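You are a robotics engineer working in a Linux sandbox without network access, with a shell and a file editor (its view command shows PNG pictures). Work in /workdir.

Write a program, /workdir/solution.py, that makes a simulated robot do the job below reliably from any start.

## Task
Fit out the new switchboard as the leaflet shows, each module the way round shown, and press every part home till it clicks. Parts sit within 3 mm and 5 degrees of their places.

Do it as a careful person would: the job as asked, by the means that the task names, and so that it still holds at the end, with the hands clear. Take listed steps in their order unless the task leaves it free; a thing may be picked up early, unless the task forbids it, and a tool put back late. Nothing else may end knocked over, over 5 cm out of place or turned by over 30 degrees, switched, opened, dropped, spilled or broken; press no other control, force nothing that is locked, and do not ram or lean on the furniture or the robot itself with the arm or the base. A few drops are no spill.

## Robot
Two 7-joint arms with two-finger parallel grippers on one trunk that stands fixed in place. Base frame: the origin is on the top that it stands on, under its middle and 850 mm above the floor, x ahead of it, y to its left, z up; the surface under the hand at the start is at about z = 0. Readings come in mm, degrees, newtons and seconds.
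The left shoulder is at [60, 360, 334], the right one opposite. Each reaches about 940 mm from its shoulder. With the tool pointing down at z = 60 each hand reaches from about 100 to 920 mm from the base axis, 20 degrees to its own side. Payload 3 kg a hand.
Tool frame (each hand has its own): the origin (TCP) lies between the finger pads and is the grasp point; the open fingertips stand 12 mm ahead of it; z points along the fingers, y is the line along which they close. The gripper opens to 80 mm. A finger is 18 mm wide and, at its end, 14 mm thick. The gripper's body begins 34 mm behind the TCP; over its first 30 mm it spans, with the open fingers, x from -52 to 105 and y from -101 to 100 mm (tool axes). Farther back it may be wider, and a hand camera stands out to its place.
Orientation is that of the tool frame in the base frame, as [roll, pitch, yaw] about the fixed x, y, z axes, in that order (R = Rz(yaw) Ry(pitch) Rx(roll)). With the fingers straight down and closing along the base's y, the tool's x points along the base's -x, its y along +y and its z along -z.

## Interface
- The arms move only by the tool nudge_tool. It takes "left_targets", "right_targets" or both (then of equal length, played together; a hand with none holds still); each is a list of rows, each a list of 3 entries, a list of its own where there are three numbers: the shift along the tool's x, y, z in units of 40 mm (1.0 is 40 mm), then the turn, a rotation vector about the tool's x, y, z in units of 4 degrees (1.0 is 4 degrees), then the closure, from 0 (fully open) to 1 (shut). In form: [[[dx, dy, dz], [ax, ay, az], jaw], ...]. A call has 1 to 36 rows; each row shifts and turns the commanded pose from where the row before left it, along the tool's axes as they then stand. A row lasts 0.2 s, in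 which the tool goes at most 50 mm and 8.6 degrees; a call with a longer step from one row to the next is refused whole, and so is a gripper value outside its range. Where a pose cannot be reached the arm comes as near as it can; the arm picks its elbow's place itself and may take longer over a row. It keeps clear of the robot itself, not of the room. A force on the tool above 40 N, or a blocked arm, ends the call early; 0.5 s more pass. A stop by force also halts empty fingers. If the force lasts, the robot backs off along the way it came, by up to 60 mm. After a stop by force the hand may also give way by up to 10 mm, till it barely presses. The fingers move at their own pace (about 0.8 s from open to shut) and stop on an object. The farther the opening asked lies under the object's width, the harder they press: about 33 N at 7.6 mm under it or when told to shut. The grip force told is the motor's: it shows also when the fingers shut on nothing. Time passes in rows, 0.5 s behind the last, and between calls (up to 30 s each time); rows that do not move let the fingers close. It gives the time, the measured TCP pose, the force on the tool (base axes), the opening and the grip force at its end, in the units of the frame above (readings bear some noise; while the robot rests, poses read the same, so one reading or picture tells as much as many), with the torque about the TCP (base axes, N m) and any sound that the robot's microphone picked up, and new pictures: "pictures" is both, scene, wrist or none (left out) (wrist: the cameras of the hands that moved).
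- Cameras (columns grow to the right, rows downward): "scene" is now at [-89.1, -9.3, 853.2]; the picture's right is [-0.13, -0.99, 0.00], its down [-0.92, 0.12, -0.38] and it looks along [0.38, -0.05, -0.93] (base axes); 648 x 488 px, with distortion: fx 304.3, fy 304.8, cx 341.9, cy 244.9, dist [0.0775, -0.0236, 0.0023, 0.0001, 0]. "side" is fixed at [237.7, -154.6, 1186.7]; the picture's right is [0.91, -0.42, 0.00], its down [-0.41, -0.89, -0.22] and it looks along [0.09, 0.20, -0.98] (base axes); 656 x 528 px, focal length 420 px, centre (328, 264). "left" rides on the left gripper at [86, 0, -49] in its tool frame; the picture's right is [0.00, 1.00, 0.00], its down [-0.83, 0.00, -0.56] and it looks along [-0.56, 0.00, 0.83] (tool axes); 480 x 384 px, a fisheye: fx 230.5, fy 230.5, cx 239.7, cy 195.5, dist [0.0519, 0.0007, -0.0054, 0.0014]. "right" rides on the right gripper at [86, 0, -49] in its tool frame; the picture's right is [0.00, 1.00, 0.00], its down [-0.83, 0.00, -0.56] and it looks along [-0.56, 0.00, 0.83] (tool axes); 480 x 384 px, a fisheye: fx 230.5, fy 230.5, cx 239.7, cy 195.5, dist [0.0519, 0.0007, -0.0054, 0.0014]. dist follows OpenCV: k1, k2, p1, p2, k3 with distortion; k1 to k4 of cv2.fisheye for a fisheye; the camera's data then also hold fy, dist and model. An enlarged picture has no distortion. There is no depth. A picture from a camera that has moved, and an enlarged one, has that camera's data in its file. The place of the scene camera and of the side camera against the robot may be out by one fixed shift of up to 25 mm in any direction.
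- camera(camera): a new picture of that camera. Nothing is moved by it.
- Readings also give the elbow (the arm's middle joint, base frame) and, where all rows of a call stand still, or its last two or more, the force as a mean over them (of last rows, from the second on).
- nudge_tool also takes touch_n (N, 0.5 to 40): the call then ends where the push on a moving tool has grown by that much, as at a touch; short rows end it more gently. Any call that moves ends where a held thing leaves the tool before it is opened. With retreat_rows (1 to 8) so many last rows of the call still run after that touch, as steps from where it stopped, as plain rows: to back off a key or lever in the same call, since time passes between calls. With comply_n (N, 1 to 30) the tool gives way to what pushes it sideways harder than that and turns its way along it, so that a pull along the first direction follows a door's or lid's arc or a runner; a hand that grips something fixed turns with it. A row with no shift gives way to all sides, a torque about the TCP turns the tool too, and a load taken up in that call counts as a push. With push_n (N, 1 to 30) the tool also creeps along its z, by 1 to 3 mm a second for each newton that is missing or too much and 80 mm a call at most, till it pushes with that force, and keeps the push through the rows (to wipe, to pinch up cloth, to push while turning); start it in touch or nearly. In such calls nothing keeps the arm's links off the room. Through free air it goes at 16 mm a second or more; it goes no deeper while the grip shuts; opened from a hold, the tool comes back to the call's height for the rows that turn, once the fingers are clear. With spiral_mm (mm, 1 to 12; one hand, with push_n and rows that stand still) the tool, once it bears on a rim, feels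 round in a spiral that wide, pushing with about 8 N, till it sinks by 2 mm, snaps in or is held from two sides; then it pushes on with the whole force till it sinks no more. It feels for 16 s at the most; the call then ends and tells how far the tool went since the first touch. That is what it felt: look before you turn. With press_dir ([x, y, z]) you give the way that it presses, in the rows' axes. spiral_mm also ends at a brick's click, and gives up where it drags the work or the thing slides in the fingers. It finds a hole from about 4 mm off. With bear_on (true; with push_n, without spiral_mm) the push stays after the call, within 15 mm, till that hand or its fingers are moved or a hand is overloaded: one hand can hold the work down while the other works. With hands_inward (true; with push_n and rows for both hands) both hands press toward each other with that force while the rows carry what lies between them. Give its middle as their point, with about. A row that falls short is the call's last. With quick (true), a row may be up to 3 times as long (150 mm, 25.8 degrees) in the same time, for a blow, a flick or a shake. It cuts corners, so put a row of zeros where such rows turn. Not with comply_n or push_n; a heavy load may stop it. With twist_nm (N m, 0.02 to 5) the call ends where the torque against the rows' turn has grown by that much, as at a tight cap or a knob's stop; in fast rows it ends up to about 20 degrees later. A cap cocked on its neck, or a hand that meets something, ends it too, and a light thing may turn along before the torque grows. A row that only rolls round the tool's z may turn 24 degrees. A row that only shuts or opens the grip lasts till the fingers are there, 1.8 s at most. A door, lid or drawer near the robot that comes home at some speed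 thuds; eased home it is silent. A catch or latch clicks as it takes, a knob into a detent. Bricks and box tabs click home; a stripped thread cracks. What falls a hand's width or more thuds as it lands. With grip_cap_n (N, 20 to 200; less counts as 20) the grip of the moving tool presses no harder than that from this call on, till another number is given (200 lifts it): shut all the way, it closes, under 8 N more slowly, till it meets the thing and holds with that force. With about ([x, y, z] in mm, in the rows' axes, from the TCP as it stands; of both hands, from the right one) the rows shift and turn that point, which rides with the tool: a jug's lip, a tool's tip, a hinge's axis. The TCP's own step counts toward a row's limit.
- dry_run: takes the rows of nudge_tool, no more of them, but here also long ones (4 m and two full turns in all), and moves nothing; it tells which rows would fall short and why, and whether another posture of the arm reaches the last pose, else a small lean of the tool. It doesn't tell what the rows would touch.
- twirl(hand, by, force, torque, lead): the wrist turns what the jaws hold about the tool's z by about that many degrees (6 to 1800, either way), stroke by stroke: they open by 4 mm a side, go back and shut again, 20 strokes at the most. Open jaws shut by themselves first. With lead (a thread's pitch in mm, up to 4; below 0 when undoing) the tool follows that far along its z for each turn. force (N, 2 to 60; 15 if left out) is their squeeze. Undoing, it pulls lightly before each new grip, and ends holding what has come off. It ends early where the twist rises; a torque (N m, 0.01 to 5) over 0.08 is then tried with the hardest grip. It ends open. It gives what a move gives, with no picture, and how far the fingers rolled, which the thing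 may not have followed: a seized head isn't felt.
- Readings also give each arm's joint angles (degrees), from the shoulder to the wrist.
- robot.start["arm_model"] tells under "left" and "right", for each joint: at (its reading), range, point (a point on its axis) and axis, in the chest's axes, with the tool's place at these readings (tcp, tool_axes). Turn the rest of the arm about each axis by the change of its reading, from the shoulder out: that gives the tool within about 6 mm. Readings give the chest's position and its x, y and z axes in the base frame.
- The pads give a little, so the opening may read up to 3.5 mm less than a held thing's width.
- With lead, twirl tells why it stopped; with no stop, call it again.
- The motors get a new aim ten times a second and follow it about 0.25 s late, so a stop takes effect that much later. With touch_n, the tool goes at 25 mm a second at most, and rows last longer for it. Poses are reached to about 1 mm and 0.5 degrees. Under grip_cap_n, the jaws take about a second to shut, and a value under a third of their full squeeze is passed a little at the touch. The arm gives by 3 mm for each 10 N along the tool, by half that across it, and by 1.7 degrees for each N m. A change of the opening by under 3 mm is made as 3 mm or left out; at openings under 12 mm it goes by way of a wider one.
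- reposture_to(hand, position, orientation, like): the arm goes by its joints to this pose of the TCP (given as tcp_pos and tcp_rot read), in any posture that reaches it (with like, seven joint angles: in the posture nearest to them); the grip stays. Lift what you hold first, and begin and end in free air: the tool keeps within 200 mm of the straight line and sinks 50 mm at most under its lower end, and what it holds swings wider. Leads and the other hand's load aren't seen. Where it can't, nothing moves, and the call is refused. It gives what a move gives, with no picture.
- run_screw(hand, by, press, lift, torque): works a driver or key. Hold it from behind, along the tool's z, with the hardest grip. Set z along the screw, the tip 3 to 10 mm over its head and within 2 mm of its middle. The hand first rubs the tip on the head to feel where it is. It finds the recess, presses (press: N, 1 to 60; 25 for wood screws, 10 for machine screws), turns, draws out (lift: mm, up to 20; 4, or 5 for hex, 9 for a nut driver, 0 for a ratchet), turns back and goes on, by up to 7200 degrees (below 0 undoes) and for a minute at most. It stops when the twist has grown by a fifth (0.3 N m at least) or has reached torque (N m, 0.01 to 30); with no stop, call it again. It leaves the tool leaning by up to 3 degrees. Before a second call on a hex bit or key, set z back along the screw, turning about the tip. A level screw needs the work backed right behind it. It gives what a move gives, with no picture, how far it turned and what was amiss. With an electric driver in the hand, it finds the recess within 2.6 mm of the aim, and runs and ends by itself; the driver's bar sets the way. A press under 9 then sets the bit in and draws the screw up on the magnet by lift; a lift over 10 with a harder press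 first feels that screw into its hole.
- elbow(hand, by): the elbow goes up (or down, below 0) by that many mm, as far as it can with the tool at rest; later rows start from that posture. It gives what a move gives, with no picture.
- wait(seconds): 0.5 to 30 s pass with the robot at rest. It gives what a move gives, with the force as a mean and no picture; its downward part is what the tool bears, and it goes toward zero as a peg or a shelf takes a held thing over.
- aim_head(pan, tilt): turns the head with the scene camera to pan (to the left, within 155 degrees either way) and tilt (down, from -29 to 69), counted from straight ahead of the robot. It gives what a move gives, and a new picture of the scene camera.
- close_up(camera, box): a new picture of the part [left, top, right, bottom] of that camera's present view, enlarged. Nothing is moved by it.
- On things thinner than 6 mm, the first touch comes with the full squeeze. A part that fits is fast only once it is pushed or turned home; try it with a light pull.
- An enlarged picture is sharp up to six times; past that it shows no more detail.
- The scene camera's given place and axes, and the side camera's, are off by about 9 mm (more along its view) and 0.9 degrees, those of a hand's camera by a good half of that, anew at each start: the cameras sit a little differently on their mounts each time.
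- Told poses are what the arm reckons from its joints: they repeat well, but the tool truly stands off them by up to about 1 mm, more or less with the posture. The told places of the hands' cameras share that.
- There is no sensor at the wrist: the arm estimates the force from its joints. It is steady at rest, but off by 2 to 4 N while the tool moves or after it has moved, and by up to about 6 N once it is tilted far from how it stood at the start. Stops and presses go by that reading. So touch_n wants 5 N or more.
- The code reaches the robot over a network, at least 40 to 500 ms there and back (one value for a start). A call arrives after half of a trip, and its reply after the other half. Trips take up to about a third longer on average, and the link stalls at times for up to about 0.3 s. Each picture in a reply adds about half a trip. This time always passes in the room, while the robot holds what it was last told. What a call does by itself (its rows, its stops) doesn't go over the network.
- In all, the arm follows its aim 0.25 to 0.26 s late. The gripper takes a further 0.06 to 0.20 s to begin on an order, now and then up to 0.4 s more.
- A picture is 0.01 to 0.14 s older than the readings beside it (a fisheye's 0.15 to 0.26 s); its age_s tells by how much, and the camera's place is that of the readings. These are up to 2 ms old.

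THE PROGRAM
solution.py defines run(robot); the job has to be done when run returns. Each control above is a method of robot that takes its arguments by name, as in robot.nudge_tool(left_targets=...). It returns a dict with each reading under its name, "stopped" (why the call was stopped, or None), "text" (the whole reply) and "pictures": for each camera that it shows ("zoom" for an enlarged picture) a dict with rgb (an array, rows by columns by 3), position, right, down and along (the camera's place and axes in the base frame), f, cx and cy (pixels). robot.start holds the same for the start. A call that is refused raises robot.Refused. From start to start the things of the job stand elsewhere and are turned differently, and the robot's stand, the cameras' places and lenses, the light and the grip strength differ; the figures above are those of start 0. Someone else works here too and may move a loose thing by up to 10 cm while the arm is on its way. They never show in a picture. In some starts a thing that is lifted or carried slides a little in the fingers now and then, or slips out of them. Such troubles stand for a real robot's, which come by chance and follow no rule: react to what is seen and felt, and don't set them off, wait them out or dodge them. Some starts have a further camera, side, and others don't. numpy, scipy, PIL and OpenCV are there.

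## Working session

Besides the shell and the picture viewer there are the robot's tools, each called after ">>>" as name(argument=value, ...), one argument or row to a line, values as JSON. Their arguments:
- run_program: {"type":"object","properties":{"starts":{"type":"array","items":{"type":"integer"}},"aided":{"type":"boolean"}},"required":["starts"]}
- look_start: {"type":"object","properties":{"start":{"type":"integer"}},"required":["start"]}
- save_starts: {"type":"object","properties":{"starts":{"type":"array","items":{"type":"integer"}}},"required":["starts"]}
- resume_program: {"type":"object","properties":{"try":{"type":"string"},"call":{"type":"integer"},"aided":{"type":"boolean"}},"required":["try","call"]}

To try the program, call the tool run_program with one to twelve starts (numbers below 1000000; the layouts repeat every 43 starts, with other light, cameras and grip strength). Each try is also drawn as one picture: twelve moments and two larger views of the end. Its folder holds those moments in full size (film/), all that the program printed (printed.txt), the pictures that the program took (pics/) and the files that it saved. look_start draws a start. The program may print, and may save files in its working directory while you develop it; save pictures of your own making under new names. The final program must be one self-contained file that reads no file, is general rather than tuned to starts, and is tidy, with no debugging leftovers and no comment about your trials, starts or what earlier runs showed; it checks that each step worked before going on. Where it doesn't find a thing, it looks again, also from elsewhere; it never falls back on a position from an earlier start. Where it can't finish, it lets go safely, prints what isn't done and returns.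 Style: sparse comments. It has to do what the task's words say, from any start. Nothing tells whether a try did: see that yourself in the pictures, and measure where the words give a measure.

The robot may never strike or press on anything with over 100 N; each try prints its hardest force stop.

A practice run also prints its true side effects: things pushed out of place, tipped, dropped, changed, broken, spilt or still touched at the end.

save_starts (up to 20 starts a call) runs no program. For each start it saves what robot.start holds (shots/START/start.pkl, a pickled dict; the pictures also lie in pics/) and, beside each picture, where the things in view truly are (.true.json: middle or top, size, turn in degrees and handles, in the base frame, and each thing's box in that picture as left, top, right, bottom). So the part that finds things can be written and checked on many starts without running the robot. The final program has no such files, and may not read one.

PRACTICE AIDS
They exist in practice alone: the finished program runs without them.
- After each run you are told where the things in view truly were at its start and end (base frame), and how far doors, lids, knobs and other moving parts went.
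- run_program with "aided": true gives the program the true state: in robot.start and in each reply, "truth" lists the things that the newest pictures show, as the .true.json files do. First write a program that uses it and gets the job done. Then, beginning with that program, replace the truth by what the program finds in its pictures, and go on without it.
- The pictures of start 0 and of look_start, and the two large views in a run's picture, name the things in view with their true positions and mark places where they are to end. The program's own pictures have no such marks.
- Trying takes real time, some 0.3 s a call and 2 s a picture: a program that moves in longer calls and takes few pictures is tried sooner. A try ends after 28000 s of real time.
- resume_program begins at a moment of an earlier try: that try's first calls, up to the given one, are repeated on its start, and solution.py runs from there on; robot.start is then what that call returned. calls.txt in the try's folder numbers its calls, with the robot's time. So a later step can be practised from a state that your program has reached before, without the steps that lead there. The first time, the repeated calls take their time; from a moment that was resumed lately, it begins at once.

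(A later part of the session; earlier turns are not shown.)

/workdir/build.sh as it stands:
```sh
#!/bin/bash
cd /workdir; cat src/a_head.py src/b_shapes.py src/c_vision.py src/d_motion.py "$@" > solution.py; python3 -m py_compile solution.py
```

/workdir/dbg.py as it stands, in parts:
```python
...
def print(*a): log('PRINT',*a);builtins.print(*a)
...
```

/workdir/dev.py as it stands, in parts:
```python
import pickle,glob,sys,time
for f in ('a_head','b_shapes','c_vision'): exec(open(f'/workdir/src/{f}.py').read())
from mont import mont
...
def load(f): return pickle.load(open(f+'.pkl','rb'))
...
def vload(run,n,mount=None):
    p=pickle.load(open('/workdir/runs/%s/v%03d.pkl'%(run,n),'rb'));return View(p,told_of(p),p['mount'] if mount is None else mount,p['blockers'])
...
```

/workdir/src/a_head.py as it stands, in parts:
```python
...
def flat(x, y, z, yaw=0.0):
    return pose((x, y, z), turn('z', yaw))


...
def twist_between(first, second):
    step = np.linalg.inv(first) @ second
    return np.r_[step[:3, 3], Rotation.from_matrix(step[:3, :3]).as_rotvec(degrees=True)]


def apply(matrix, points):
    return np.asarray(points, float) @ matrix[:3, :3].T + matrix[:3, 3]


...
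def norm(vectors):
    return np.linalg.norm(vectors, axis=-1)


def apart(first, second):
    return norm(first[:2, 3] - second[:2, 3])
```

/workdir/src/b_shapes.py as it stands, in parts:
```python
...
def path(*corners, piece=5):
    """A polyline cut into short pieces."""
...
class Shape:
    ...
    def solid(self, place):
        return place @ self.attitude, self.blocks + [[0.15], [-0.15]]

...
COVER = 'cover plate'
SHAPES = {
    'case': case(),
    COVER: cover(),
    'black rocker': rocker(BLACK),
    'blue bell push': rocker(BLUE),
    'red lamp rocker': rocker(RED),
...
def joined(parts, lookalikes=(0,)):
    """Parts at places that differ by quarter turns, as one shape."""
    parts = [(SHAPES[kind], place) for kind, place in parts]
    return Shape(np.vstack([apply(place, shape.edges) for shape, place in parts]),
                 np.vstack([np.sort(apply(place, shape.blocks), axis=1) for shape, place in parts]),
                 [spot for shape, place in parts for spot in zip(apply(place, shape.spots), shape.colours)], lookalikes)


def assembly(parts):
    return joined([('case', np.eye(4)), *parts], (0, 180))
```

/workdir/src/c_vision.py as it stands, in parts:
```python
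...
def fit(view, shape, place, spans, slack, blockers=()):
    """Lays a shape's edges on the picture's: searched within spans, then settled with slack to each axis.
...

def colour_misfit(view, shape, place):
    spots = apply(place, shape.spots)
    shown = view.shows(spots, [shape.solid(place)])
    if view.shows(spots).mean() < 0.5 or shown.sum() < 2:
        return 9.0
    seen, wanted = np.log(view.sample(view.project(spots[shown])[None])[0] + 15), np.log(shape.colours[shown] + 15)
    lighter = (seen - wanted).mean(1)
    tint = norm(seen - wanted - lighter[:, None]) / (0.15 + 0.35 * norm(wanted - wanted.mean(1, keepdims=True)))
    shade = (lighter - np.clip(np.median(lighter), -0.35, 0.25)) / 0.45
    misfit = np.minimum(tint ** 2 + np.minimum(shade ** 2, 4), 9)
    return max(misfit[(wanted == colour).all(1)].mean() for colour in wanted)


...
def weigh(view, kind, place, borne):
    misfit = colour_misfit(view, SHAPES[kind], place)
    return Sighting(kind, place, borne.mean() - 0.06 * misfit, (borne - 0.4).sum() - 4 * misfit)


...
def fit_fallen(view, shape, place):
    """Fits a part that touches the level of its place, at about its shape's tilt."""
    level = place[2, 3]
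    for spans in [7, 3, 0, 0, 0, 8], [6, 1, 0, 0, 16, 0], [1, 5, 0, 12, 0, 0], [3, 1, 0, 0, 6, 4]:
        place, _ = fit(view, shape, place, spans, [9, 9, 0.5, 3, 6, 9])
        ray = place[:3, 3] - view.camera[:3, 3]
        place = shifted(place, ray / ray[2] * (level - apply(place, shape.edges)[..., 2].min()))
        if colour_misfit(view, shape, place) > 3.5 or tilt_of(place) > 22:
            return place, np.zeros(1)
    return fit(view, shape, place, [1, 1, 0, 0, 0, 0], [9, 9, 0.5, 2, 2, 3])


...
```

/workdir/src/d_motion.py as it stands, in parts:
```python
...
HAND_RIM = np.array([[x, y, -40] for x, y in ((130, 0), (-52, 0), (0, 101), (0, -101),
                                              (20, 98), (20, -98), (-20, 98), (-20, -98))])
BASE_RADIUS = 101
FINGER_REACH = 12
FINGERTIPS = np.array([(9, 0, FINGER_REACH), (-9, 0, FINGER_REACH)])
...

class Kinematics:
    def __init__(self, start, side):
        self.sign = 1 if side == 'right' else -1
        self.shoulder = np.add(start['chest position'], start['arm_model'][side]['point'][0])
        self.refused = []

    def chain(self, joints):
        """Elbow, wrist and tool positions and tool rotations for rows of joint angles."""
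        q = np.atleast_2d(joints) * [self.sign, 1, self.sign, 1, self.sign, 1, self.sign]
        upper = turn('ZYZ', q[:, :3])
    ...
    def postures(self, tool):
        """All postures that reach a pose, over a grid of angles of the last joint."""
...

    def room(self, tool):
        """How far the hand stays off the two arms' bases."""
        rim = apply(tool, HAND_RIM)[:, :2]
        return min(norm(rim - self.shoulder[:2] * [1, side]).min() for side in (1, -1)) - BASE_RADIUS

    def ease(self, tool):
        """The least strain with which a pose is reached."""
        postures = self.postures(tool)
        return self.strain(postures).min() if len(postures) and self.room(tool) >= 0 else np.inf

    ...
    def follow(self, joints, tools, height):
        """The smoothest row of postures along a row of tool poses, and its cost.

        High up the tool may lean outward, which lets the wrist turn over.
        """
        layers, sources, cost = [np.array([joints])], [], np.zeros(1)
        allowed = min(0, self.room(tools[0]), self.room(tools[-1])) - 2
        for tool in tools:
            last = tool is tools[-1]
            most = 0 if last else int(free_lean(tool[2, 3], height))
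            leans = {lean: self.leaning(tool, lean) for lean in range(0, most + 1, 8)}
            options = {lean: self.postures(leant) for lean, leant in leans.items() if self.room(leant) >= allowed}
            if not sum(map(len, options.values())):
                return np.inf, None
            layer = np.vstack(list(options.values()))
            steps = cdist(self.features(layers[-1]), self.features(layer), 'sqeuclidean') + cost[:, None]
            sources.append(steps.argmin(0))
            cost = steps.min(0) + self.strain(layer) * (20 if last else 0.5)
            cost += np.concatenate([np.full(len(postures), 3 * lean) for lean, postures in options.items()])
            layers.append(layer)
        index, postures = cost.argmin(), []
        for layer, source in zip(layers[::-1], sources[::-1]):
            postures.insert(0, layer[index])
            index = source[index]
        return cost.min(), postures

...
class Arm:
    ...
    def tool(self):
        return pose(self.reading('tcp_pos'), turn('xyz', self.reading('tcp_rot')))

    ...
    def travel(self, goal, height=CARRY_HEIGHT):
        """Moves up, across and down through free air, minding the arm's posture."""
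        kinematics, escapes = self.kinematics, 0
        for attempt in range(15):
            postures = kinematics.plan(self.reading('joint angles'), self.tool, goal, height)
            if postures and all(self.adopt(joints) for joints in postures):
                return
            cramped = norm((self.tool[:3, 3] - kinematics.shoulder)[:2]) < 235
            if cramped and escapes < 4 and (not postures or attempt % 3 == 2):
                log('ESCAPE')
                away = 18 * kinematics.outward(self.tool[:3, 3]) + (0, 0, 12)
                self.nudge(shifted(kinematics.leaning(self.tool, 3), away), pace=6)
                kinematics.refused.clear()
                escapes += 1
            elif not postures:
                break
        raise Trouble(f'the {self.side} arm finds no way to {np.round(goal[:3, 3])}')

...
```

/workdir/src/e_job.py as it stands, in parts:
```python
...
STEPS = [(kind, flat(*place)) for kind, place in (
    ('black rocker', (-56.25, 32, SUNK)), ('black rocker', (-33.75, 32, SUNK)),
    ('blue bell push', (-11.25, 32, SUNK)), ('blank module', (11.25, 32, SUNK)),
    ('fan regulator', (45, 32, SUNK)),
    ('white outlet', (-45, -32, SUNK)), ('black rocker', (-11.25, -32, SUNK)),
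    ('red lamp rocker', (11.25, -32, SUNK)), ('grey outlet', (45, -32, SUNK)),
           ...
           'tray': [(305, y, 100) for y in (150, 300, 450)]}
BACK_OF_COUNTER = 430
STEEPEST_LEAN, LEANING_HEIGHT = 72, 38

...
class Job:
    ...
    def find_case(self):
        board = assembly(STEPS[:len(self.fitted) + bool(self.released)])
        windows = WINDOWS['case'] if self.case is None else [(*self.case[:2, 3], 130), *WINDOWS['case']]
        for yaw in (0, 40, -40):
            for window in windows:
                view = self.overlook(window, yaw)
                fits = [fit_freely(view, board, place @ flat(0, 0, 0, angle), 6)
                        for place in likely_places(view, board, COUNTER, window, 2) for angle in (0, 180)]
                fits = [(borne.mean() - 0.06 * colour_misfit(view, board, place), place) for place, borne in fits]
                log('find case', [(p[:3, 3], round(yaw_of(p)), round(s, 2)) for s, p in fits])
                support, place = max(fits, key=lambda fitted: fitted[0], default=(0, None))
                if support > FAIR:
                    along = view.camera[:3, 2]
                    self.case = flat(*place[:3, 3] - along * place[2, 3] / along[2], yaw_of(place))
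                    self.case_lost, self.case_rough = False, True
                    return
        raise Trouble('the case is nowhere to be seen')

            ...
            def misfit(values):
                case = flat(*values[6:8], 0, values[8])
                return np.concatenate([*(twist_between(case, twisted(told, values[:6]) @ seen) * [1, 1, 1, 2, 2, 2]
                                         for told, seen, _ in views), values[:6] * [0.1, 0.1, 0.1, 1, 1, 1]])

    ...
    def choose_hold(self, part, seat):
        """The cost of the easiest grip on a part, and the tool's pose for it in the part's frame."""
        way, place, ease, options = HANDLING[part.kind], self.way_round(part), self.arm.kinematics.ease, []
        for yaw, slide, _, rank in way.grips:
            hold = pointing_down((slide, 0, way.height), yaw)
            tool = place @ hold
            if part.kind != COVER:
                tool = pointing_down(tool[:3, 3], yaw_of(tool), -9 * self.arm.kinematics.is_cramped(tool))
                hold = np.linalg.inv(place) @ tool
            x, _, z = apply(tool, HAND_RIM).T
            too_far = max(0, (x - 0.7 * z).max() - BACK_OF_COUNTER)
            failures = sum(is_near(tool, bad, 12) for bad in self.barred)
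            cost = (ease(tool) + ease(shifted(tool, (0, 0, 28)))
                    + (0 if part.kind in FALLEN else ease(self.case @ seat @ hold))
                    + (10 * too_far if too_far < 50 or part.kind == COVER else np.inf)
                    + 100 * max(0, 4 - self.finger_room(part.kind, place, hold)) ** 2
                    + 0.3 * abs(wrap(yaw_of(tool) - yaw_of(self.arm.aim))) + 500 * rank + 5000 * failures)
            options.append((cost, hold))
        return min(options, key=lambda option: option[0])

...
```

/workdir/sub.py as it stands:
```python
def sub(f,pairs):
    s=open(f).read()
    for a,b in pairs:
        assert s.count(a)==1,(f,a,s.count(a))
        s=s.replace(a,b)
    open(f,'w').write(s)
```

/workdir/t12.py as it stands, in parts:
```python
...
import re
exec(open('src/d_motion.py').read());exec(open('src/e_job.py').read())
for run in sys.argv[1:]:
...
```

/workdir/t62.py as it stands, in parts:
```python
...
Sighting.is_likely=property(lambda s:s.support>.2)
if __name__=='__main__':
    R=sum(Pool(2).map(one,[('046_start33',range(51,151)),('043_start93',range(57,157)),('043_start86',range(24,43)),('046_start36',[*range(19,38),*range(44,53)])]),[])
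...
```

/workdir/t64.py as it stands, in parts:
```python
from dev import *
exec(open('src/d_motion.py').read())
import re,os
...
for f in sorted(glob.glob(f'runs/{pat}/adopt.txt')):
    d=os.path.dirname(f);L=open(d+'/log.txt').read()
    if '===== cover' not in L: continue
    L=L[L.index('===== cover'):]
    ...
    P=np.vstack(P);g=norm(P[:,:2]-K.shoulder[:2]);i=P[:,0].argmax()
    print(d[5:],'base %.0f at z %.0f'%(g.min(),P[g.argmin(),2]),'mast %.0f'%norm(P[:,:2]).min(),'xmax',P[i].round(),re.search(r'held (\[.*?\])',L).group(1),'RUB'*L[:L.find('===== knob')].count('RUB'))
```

```bash
cd /workdir && sed -i 's/        if q1:/        if q1 and q0:/' t64.py && python3 t64.py
```

```text
032_start20 base 152 at z 90 mast 104 xmax [ 440. -397.  149.] [-0.06 -0.61 -0.13 -0.23  0.02  0.1 ] 
032_start22 base 153 at z 75 mast 150 xmax [ 448. -307.  130.] [ 0.4  -0.3  -0.4   0.03  0.09  0.42] RUB
032_start23 base 150 at z 128 mast 162 xmax [ 446. -262.  152.] [-0.26  0.31 -0.08  0.17  0.09 -0.01] 
032_start24 base 148 at z 97 mast 143 xmax [ 443. -337.  143.] [ 0.29  0.12 -0.28 -0.19 -0.03 -0.17] 
032_start25 base 163 at z 61 mast 126 xmax [ 433. -452.  149.] [-0.77  0.3  -0.17  0.01  0.07 -0.28] 
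032_start26 base 118 at z 118 mast 133 xmax [ 456. -351.  150.] [-0.64  0.16 -0.1   0.    0.09  0.25] 
032_start27 base 158 at z 86 mast 140 xmax [415. -98.  89.] [-0.07 -0.22 -0.    0.11  0.16  0.17] 
032_start28 base 124 at z 77 mast 135 xmax [ 425. -457.  152.] [ 0.08  0.22 -0.05  0.15  0.1  -0.26] 
032_start29 base 124 at z 93 mast 154 xmax [ 442. -278.  148.] [-0.15  0.12 -0.12  0.24  0.16 -0.21] 
033_start10 base 159 at z 130 mast 118 xmax [ 464. -194.  167.] [-0.27  0.09 -0.28 -0.18 -0.01  0.11] 
033_start17 base 99 at z 121 mast 101 xmax [ 452. -263.  149.] [ 0.54  0.26 -0.68  0.01 -0.15  0.82] 
033_start18 base 174 at z 63 mast 99 xmax [ 477. -126.  201.] [-0.12 -0.05  0.61  0.15 -0.24  0.18] 
033_start20 base 153 at z 92 mast 104 xmax [ 437. -417.  150.] [ 0.04 -0.32 -0.1   0.07  0.12  0.13] 
033_start5 base 137 at z 120 mast 174 xmax [ 442. -401.  151.] [-0.6   0.05  0.23  0.02  0.31 -0.  ] 
040_start54 base 114 at z 63 mast 112 xmax [ 421. -482.  153.] [-0.26 -0.12 -0.15  0.1  -1.92  0.08] 
040_start62 base 138 at z 121 mast 120 xmax [ 445. -307.  150.] [ 0.51  0.09  0.33 -0.1  -3.21  0.48] 
043_start101 base 165 at z 111 mast 233 xmax [ 431. -235.  148.] [-0.23  0.19  0.01  0.11  0.22  0.12] 
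043_start104 base 175 at z 75 mast 127 xmax [479. -52. 164.] [ 0.3   0.39  0.85  0.02 -2.3  -0.12] 
043_start86 base 127 at z 131 mast 159 xmax [ 420. -299.  149.] [ 0.07  0.17  0.12 -0.08 -0.06 -0.16] 
043_start87 base 116 at z 63 mast 146 xmax [ 450. -384.  150.] [-0.33  0.01  0.27  0.17 -0.01  0.01] 
043_start88 base 110 at z 73 mast 108 xmax [ 428. -205.  153.] [-0.61  0.23 -0.15 -0.11 -0.09 -0.09] 
043_start90 base 122 at z 74 mast 106 xmax [ 456. -395.  152.] [ 0.2   0.17 -0.92  0.18 -0.08 -0.26] 
043_start91 base 178 at z 131 mast 185 xmax [ 502. -289.  163.] [-0.17  0.21  0.22 -0.15 -0.13  0.  ] 
043_start93 base 113 at z 122 mast 95 xmax [ 444. -365.  152.] [-0.82  0.33  0.48 -0.28 -0.08  0.06] 
043_start96 base 91 at z 120 mast 117 xmax [ 441. -413.  151.] [ 2.99  0.17  0.4   0.03 -1.69  0.04] RUB
043_start99 base 201 at z 152 mast 116 xmax [ 431. -411.  177.] [ 0.05  0.14 -0.01  0.09  0.16  0.03] 
046_start30 base 138 at z 131 mast 117 xmax [ 461. -317.  148.] [-0.05  0.08 -0.24  0.02  0.21  0.07] 
046_start33 base 115 at z 123 mast 162 xmax [ 439. -404.  151.] [-0.43 -0.01  0.21 -0.23  0.05  0.09] 
046_start35 base 81 at z 118 mast 139 xmax [ 425. -393.  153.] [ 1.63 -0.15  1.68  0.14 -1.45  0.61] RUBRUBRUBRUBRUBRUBRUBRUBRUBRUBRUBRUBRUBRUBRUBRUBRUBRUB
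046_start36 base 134 at z 131 mast 145 xmax [ 448. -258.  162.] [ 1.35  0.06 -0.48  0.02  0.08 -0.01] RUB
046_start39 base 149 at z 131 mast 121 xmax [ 436. -240.  154.] [ 0.75  0.47  0.64 -0.25 -1.99 -0.42] 
```

```bash
cd /workdir && cp -r src src_bak046 && cat > ed18.py <<'EOF'
from sub import sub
sub('src/d_motion.py', [
("""BASE_RADIUS = 101
""","""BASE_RADIUS, BACK_OF_COUNTER = 101, 430
"""),
("""class Kinematics:
""","""def overreach(points):
    \"\"\"How far these points go into the things that stand and lean at the back of the counter.\"\"\"
    return (points[:, 0] - 0.7 * points[:, 2]).max() - BACK_OF_COUNTER


class Kinematics:
"""),
("""        self.refused = []

""","""        self.refused, self.load_rim = [], None

"""),
("""    def room(self, tool):
        \"\"\"How far the hand stays off the two arms' bases.\"\"\"
        rim = apply(tool, HAND_RIM)[:, :2]
        return min(norm(rim - self.shoulder[:2] * [1, side]).min() for side in (1, -1)) - BASE_RADIUS
""","""    def room(self, points):
        \"\"\"How far these points stay off the two arms' bases.\"\"\"
        return min(norm(points[:, :2] - self.shoulder[:2] * [1, side]).min() for side in (1, -1)) - BASE_RADIUS

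    def clearances(self, tool):
        \"\"\"The hand has to stay off the bases; a wide load also off the back of the counter, and over the work.\"\"\"
        gaps = [self.room(apply(tool, HAND_RIM))]
        if self.load_rim is not None:
            rim = apply(tool, self.load_rim)
            gaps += [self.room(rim) - 22, -overreach(rim) - 40, rim[:, 2].min() - 60]
        return np.array(gaps)
"""),
("""len(postures) and self.room(tool) >= 0 else""","""len(postures) and self.room(apply(tool, HAND_RIM)) >= 0 else"""),
("""        allowed = min(0, self.room(tools[0]), self.room(tools[-1])) - 2
""","""        allowed = np.minimum(self.clearances(tools[0]), self.clearances(tools[-1])).clip(max=0) - 2
"""),
("""            options = {lean: self.postures(leant) for lean, leant in leans.items() if self.room(leant) >= allowed}
""","""            options = {lean: self.postures(leant) for lean, leant in leans.items()
                       if (self.clearances(leant) >= allowed).all()}
"""),
("""        kinematics, escapes = self.kinematics, 0
""","""        kinematics, escapes = self.kinematics, 0
        wide = self.held and self.held.kind == COVER
        kinematics.load_rim = apply(self.held.place, SHAPES[COVER].edges[:, 0]) if wide else None
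"""),
])
sub('src/c_vision.py', [
("""def colour_misfit(view, shape, place):
""","""def fit_along(view, shape, place, reach, *limits):
    \"\"\"The best of fits begun all along the x axis, which a long thing's outline pins down least.\"\"\"
    fits = [fit(view, shape, place @ flat(x, 0, 0), *limits) for x in range(-reach, reach + 1, 6)]
    return max(fits, key=lambda fitted: fitted[1].mean() - 0.001 * apart(fitted[0], place))


def colour_misfits(view, shape, place):
    \"\"\"How badly the picture shows each of a shape's colours (0 to 9).\"\"\"
"""),
("""        return 9.0
""","""        return np.full(1, 9.0)
"""),
("""    return max(misfit[(wanted == colour).all(1)].mean() for colour in wanted)
""","""    return np.array([misfit[(wanted == colour).all(1)].mean() for colour in np.unique(wanted, axis=0)])
"""),
("""    misfit = colour_misfit(view, SHAPES[kind], place)
""","""    misfit = colour_misfits(view, SHAPES[kind], place).max()
"""),
("""        if colour_misfit(view, shape, place) > 3.5""","""        if colour_misfits(view, shape, place).max() > 3.5"""),
])
sub('src/e_job.py', [
("""BACK_OF_COUNTER = 430
""",""),
("""            x, _, z = apply(tool, HAND_RIM).T
            too_far = max(0, (x - 0.7 * z).max() - BACK_OF_COUNTER)
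""","""            too_far = max(0, overreach(apply(tool, HAND_RIM)))
"""),
("""                fits = [(borne.mean() - 0.06 * colour_misfit(view, board, place), place) for place, borne in fits]
""","""                fits = [(borne.mean() - 0.06 * (colour_misfits(view, board, place).mean() - 1), place)
                        for place, borne in fits]
"""),
])
EOF
python3 ed18.py && cat > t65.py <<'EOF'
from dev import *
import re,os
from multiprocessing import Pool
log=show=lambda *a:None
for f in ('d_motion','e_job'): exec(open(f'src/{f}.py').read())
def one(d):
    L=open(d+'/log.txt').read();run=d[5:];out=[]
    if '===== cover' not in L: return out
    L=L[L.index('===== cover'):];L=L[:L.find('===== knob')]
    for what,call,n in re.findall(r'-- (over|placed) t \S+ call (\d+)\n\[v(\d+)\]',L)[:4]:
        st=pickle.load(open(f'{d}/state{call}.pk','rb'));v=vload(run,int(n));tool=v.blockers[0][0]
        if what=='over':
            h=st[1]['right']['held'][1];shape=joined([(COVER,np.linalg.inv(h['hold']))]);p=tool@h['slide']
            args=[([3,1,6,0,0,0],[2,.7,3,.4,.4,.5]),([6,1,6,0,9,0],[2,.7,3,.4,3,.5])];ref=tool
        else:
            case=st[0]['case'];shape=SHAPES[COVER];ref=case@flat(0,0,36);p=ref@flat(0,0,4.75)
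            args=[([3,3,6.75,0,0,0],[1,1,5,1,1,1],[assembly(STEPS[:9]).solid(case)]),([3,3,6.75,0,0,0],[1,1,5,1,1,1])]
        s=f'{run} {what} v{n}'
        for a in args:
            F=[fit(v,shape,p@flat(x,0,0),*a) for x in range(-30,31,6)];b=max(F,key=lambda f:f[1].mean());t=twist_between(ref,b[0])
            o=max([f for f in F if apart(f[0],b[0])>5],key=lambda f:f[1].mean())
            s+=' | x %.1f z %.1f tilt %.1f %.2f (0: %.2f, other %.0f: %.2f)'%(t[0],t[2],t[4],b[1].mean(),F[5][1].mean(),twist_between(ref,o[0])[0],o[1].mean())
        out.append(s)
    return out
if __name__=='__main__':
    for o in Pool(2).map(one,sorted(os.path.dirname(f) for f in glob.glob('runs/04*/log.txt')+glob.glob('runs/033*/log.txt'))):
        for s in o: print(s)
EOF
time OMP_NUM_THREADS=1 python3 t65.py
```

```text
033_start10 over v042 | x -0.3 z -0.3 tilt -0.0 0.81 (0: 0.81, other -12: 0.79) | x -0.3 z -0.3 tilt -0.0 0.81 (0: 0.81, other -12: 0.79)
033_start10 placed v043 | x 0.3 z 1.7 tilt 0.2 0.84 (0: 0.84, other -21: 0.75) | x 0.3 z 1.8 tilt 0.2 0.63 (0: 0.63, other -33: 0.55)
033_start17 over v044 | x 0.5 z -0.7 tilt -0.1 0.82 (0: 0.82, other 9: 0.79) | x 0.6 z -0.7 tilt -0.2 0.82 (0: 0.82, other 9: 0.79)
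033_start17 placed v045 | x -12.4 z 10.3 tilt 0.2 0.49 (0: 0.48, other -2: 0.49) | x -1.8 z 10.2 tilt 0.2 0.51 (0: 0.45, other -12: 0.49)
033_start18 over v041 | x -0.1 z 0.6 tilt -0.2 0.90 (0: 0.90, other 6: 0.86) | x -0.1 z 0.6 tilt -0.3 0.90 (0: 0.90, other 6: 0.86)
033_start18 placed v042 | x 1.7 z 3.8 tilt -0.4 0.57 (0: 0.57, other -12: 0.50) | x 1.7 z 3.7 tilt -0.4 0.47 (0: 0.47, other 26: 0.42)
033_start20 over v048 | x 0.0 z -0.1 tilt 0.1 0.89 (0: 0.89, other -6: 0.88) | x 0.0 z -0.1 tilt 0.1 0.89 (0: 0.89, other -6: 0.88)
033_start20 placed v049 | x -0.1 z 1.9 tilt 0.1 0.79 (0: 0.79, other -15: 0.69) | x 0.9 z 1.8 tilt 0.2 0.61 (0: 0.61, other -27: 0.56)
033_start5 over v040 | x -0.6 z 0.2 tilt 0.3 0.89 (0: 0.89, other -6: 0.86) | x -0.6 z 0.2 tilt 0.3 0.89 (0: 0.89, other -6: 0.86)
033_start5 placed v041 | x -0.3 z 1.4 tilt 0.1 0.83 (0: 0.83, other -15: 0.79) | x 0.9 z 1.3 tilt 0.3 0.59 (0: 0.59, other -16: 0.54)
040_start54 over v070 | x -0.3 z -0.2 tilt -1.9 0.87 (0: 0.87, other 12: 0.84) | x -0.9 z -0.3 tilt -2.2 0.93 (0: 0.93, other 7: 0.88)
040_start54 placed v071 | x -0.2 z 1.8 tilt 0.1 0.83 (0: 0.83, other -21: 0.73) | x 0.7 z 1.7 tilt 0.2 0.57 (0: 0.57, other -12: 0.54)
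040_start62 over v084 | x 10.6 z 1.7 tilt -0.8 0.39 (0: 0.37, other -6: 0.38) | x 0.5 z 0.3 tilt -3.2 0.88 (0: 0.88, other -5: 0.82)
040_start62 placed v085 | x -0.3 z 1.7 tilt 0.1 0.85 (0: 0.85, other -20: 0.76) | x -0.3 z 1.7 tilt 0.1 0.62 (0: 0.62, other -12: 0.55)
043_start101 over v040 | x -0.2 z 0.0 tilt 0.2 0.94 (0: 0.94, other -7: 0.87) | x -0.2 z 0.0 tilt 0.2 0.94 (0: 0.94, other -7: 0.87)
043_start101 placed v041 | x -0.3 z 2.6 tilt 0.1 0.87 (0: 0.87, other -10: 0.76) | x -0.3 z 2.6 tilt 0.1 0.62 (0: 0.62, other -10: 0.57)
043_start104 over v041 | x 9.3 z 1.3 tilt -2.1 0.86 (0: 0.77, other -4: 0.82) | x 0.3 z 0.9 tilt -2.3 0.93 (0: 0.93, other 10: 0.90)
043_start104 placed v042 | x 0.1 z 1.8 tilt 0.0 0.85 (0: 0.85, other 11: 0.72) | x 0.1 z 1.8 tilt 0.0 0.61 (0: 0.61, other -21: 0.55)
043_start86 over v060 | x 0.1 z 0.1 tilt -0.1 0.87 (0: 0.87, other 12: 0.83) | x 0.1 z 0.1 tilt -0.1 0.87 (0: 0.87, other 12: 0.83)
043_start86 placed v061 | x 0.4 z 1.7 tilt -0.0 0.83 (0: 0.83, other -21: 0.72) | x 1.2 z 1.6 tilt 0.1 0.60 (0: 0.60, other 26: 0.54)
043_start87 over v049 | x -0.3 z 0.3 tilt -0.0 0.86 (0: 0.86, other 6: 0.81) | x -0.3 z 0.3 tilt -0.0 0.86 (0: 0.86, other 6: 0.81)
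043_start87 placed v050 | x -0.4 z 1.9 tilt 0.1 0.83 (0: 0.83, other -21: 0.74) | x -0.3 z 1.9 tilt 0.1 0.59 (0: 0.59, other -33: 0.55)
043_start88 over v040 | x -0.6 z -0.2 tilt -0.1 0.87 (0: 0.87, other -6: 0.82) | x -0.6 z -0.2 tilt -0.1 0.87 (0: 0.87, other -6: 0.82)
043_start88 placed v041 | x 0.1 z 1.8 tilt 0.0 0.84 (0: 0.84, other 30: 0.76) | x 0.1 z 1.8 tilt 0.0 0.59 (0: 0.59, other 17: 0.56)
043_start90 over v051 | x 0.2 z -0.9 tilt -0.1 0.89 (0: 0.89, other -5: 0.89) | x 0.2 z -0.9 tilt -0.1 0.89 (0: 0.89, other -6: 0.86)
043_start90 placed v052 | x 0.0 z 2.2 tilt 0.0 0.82 (0: 0.82, other -21: 0.73) | x 0.8 z 2.1 tilt 0.1 0.57 (0: 0.57, other -26: 0.55)
043_start91 over v069 | x -0.2 z 0.2 tilt -0.1 0.87 (0: 0.87, other -6: 0.86) | x -0.2 z 0.2 tilt -0.1 0.87 (0: 0.87, other -6: 0.86)
043_start91 placed v070 | x -21.0 z 1.3 tilt 0.1 0.78 (0: 0.78, other 1: 0.78) | x 0.8 z 1.2 tilt 0.2 0.59 (0: 0.59, other -27: 0.56)
043_start93 over v055 | x -0.8 z 0.5 tilt -0.1 0.86 (0: 0.86, other 9: 0.84) | x -0.8 z 0.5 tilt -0.1 0.86 (0: 0.86, other 9: 0.84)
043_start93 placed v056 | x 0.3 z 2.1 tilt 0.2 0.85 (0: 0.85, other -6: 0.76) | x 0.3 z 2.0 tilt 0.2 0.64 (0: 0.64, other -13: 0.59)
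043_start96 over v041 | x -2.2 z 0.2 tilt -1.7 0.84 (0: 0.82, other 3: 0.82) | x -1.3 z 0.2 tilt -1.9 0.87 (0: 0.87, other 23: 0.80)
043_start96 placed v043 | x -10.1 z 9.8 tilt 1.8 0.55 (0: 0.38, other 3: 0.40) | x 1.1 z 7.7 tilt 0.1 0.45 (0: 0.45, other -8: 0.42)
043_start99 over v041 | x 0.1 z -0.0 tilt 0.2 0.81 (0: 0.81, other 8: 0.78) | x 0.0 z -0.0 tilt 0.2 0.81 (0: 0.81, other 8: 0.78)
043_start99 placed v042 | x 0.1 z 1.5 tilt 0.0 0.85 (0: 0.85, other -14: 0.74) | x 1.2 z 1.5 tilt 0.1 0.60 (0: 0.60, other -26: 0.56)
046_start30 over v040 | x -0.1 z -0.2 tilt 0.2 0.91 (0: 0.91, other -6: 0.91) | x -0.1 z -0.2 tilt 0.2 0.91 (0: 0.91, other -6: 0.91)
046_start30 placed v041 | x -0.1 z 1.9 tilt 0.1 0.85 (0: 0.85, other -15: 0.75) | x 0.7 z 1.8 tilt 0.1 0.59 (0: 0.59, other -16: 0.55)
046_start33 over v049 | x -0.4 z 0.2 tilt 0.1 0.93 (0: 0.93, other -8: 0.86) | x -0.4 z 0.2 tilt 0.1 0.93 (0: 0.93, other -8: 0.87)
046_start33 placed v050 | x 0.9 z 1.6 tilt 0.2 0.79 (0: 0.79, other -21: 0.72) | x 0.9 z 1.6 tilt 0.2 0.58 (0: 0.58, other 26: 0.56)
046_start35 over v040 | x -12.9 z 1.3 tilt -1.5 0.89 (0: 0.84, other 2: 0.84) | x -12.7 z 1.2 tilt -1.7 0.92 (0: 0.89, other 2: 0.89)
046_start35 placed v042 | x -6.8 z 6.6 tilt 0.8 0.41 (0: 0.36, other 3: 0.38) | x 1.1 z 7.2 tilt -0.0 0.44 (0: 0.44, other -9: 0.42)
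046_start35 over v043 | x -3.9 z 3.9 tilt 0.4 0.39 (0: 0.37, other -13: 0.36) | x -8.3 z 3.8 tilt 4.8 0.87 (0: 0.79, other 4: 0.81)
046_start35 placed v044 | x -8.2 z 9.4 tilt -0.0 0.44 (0: 0.41, other 15: 0.42) | x -8.3 z 9.4 tilt -0.0 0.43 (0: 0.39, other 14: 0.41)
046_start36 over v073 | x 2.0 z -0.5 tilt 0.1 0.84 (0: 0.83, other -7: 0.82) | x 2.0 z -0.5 tilt 0.1 0.84 (0: 0.83, other -7: 0.82)
046_start36 placed v075 | x -16.2 z 7.5 tilt 3.1 0.75 (0: 0.42, other -22: 0.74) | x -31.3 z 8.3 tilt 3.0 0.63 (0: 0.46, other 3: 0.46)
046_start39 over v040 | x -1.2 z 1.2 tilt -0.8 0.53 (0: 0.53, other -8: 0.50) | x 1.2 z 0.6 tilt -2.0 0.82 (0: 0.82, other -6: 0.81)
046_start39 placed v041 | x -0.3 z 1.8 tilt 0.1 0.85 (0: 0.85, other -21: 0.75) | x -0.3 z 1.8 tilt 0.1 0.61 (0: 0.61, other -20: 0.55)
real	0m52.936s
user	1m12.590s
sys	0m17.489s
```

```bash
cd /workdir && ls && wc -l src/*.py && cat build.sh final.py
```

```text
__pycache__
ba.py
ba2.py
ba3.py
build.sh
cal0.py
chk.py
dbg.py
dev.py
e1.py
e10.py
e11.py
e12.py
e2.py
e3.py
e4.py
e5.py
e6.py
e7.py
e8.py
e9.py
ed1.py
ed10.py
ed11.py
ed12.py
ed13.py
ed14.py
ed15.py
ed16.py
ed17.py
ed18.py
ed2.py
ed3.py
ed4.py
ed5.py
ed6.py
ed7.py
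ed8.py
ed9.py
final.py
final_045.py
geo0.py
k1.npy
kin.py
knobs.pk
lg.py
lib0.py
m2.py
m3.py
mont.py
mounts.pk
o1.txt
o2.txt
p10.py
p11.py
p12.py
p30.py
p31.py
pics
runs
shots
sm.py
solution.py
src
src_bak027
src_bak033
src_bak042
src_bak043
src_bak046
st1.py
start0
sub.py
t10.py
t11.py
t12.py
t13.py
t14.py
t15.py
t16.py
t17.py
t18.py
t19.py
t2.py
t20.py
t21.py
t22.py
t23.py
t24.py
t25.py
t26.py
t3.py
t30.py
t31.py
t32.py
t33.py
t34.py
t35.py
t4.py
t40.py
t41.py
t42.py
t43.py
t44.py
t45.py
t46.py
t47.py
t48.py
t49.py
t5.py
t50.py
t51.py
t6.py
t60.py
t61.pk
t61.py
t62.py
t63.py
t64.py
t65.py
t7.py
t8.py
t9.py
t_plan.py
truth.py
v
vis0.py
   75 src/a_head.py
  223 src/b_shapes.py
  281 src/c_vision.py
  361 src/d_motion.py
  603 src/e_job.py
  321 src/e_job_old.py
 1864 total
#!/bin/bash
cd /workdir; cat src/a_head.py src/b_shapes.py src/c_vision.py src/d_motion.py "$@" > solution.py; python3 -m py_compile solution.py
import re,ast,sys,subprocess
s=''.join(open(f'/workdir/src/{f}.py').read() for f in ('a_head','b_shapes','c_vision','d_motion','e_job'))
out=[l for l in s.split('\n') if not re.match(r'\s*(log\(|show\(|note_reply\(|checkpoint\(|trace\b)',l)]
s='\n'.join(out)
s=re.sub(r'\n+(# -{20})',r'\n\n\n\1',s).rstrip('\n')+'\n'
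s=re.sub(r'\n{4,}','\n\n\n',s)
open('/workdir/solution.py','w').write(s)
tree=ast.parse(s)
import builtins
names=[n for n in ast.walk(tree) if isinstance(n,ast.Name)]
loads={n.id for n in names if isinstance(n.ctx,ast.Load)};stores={n.id for n in names if isinstance(n.ctx,ast.Store)}
defs={n.name for n in ast.walk(tree) if isinstance(n,(ast.FunctionDef,ast.ClassDef))}
args={a.arg for a in ast.walk(tree) if isinstance(a,ast.arg)}
imports={(a.asname or a.name) for n in ast.walk(tree) if isinstance(n,(ast.Import,ast.ImportFrom)) for a in n.names}
exc={n.name for n in ast.walk(tree) if isinstance(n,ast.ExceptHandler)}
attrs={n.attr for n in ast.walk(tree) if isinstance(n,ast.Attribute) and isinstance(n.ctx,ast.Load)}
print('undefined',loads-stores-defs-args-imports-exc-set(dir(builtins)))
print('unused',(stores|defs|imports)-loads-attrs-{'_','run','__init__'})
print('unused attrs',{n.attr for n in ast.walk(tree) if isinstance(n,ast.Attribute) and isinstance(n.ctx,ast.Store)}-attrs)
for f in ast.walk(tree):
    if isinstance(f,ast.FunctionDef):
        ns=[n for n in ast.walk(f) if isinstance(n,ast.Name)]
        u=({n.id for n in ns if isinstance(n.ctx,ast.Store)}|{a.arg for a in f.args.args})-{n.id for n in ns if isinstance(n.ctx,ast.Load)}-{'_','self'}
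        if u: print('unused in',f.name,u)
print(len(s.split('\n')),'lines; longest',max(map(len,s.split('\n'))),'; over 125:',sum(len(l)>125 for l in s.split('\n')))
```

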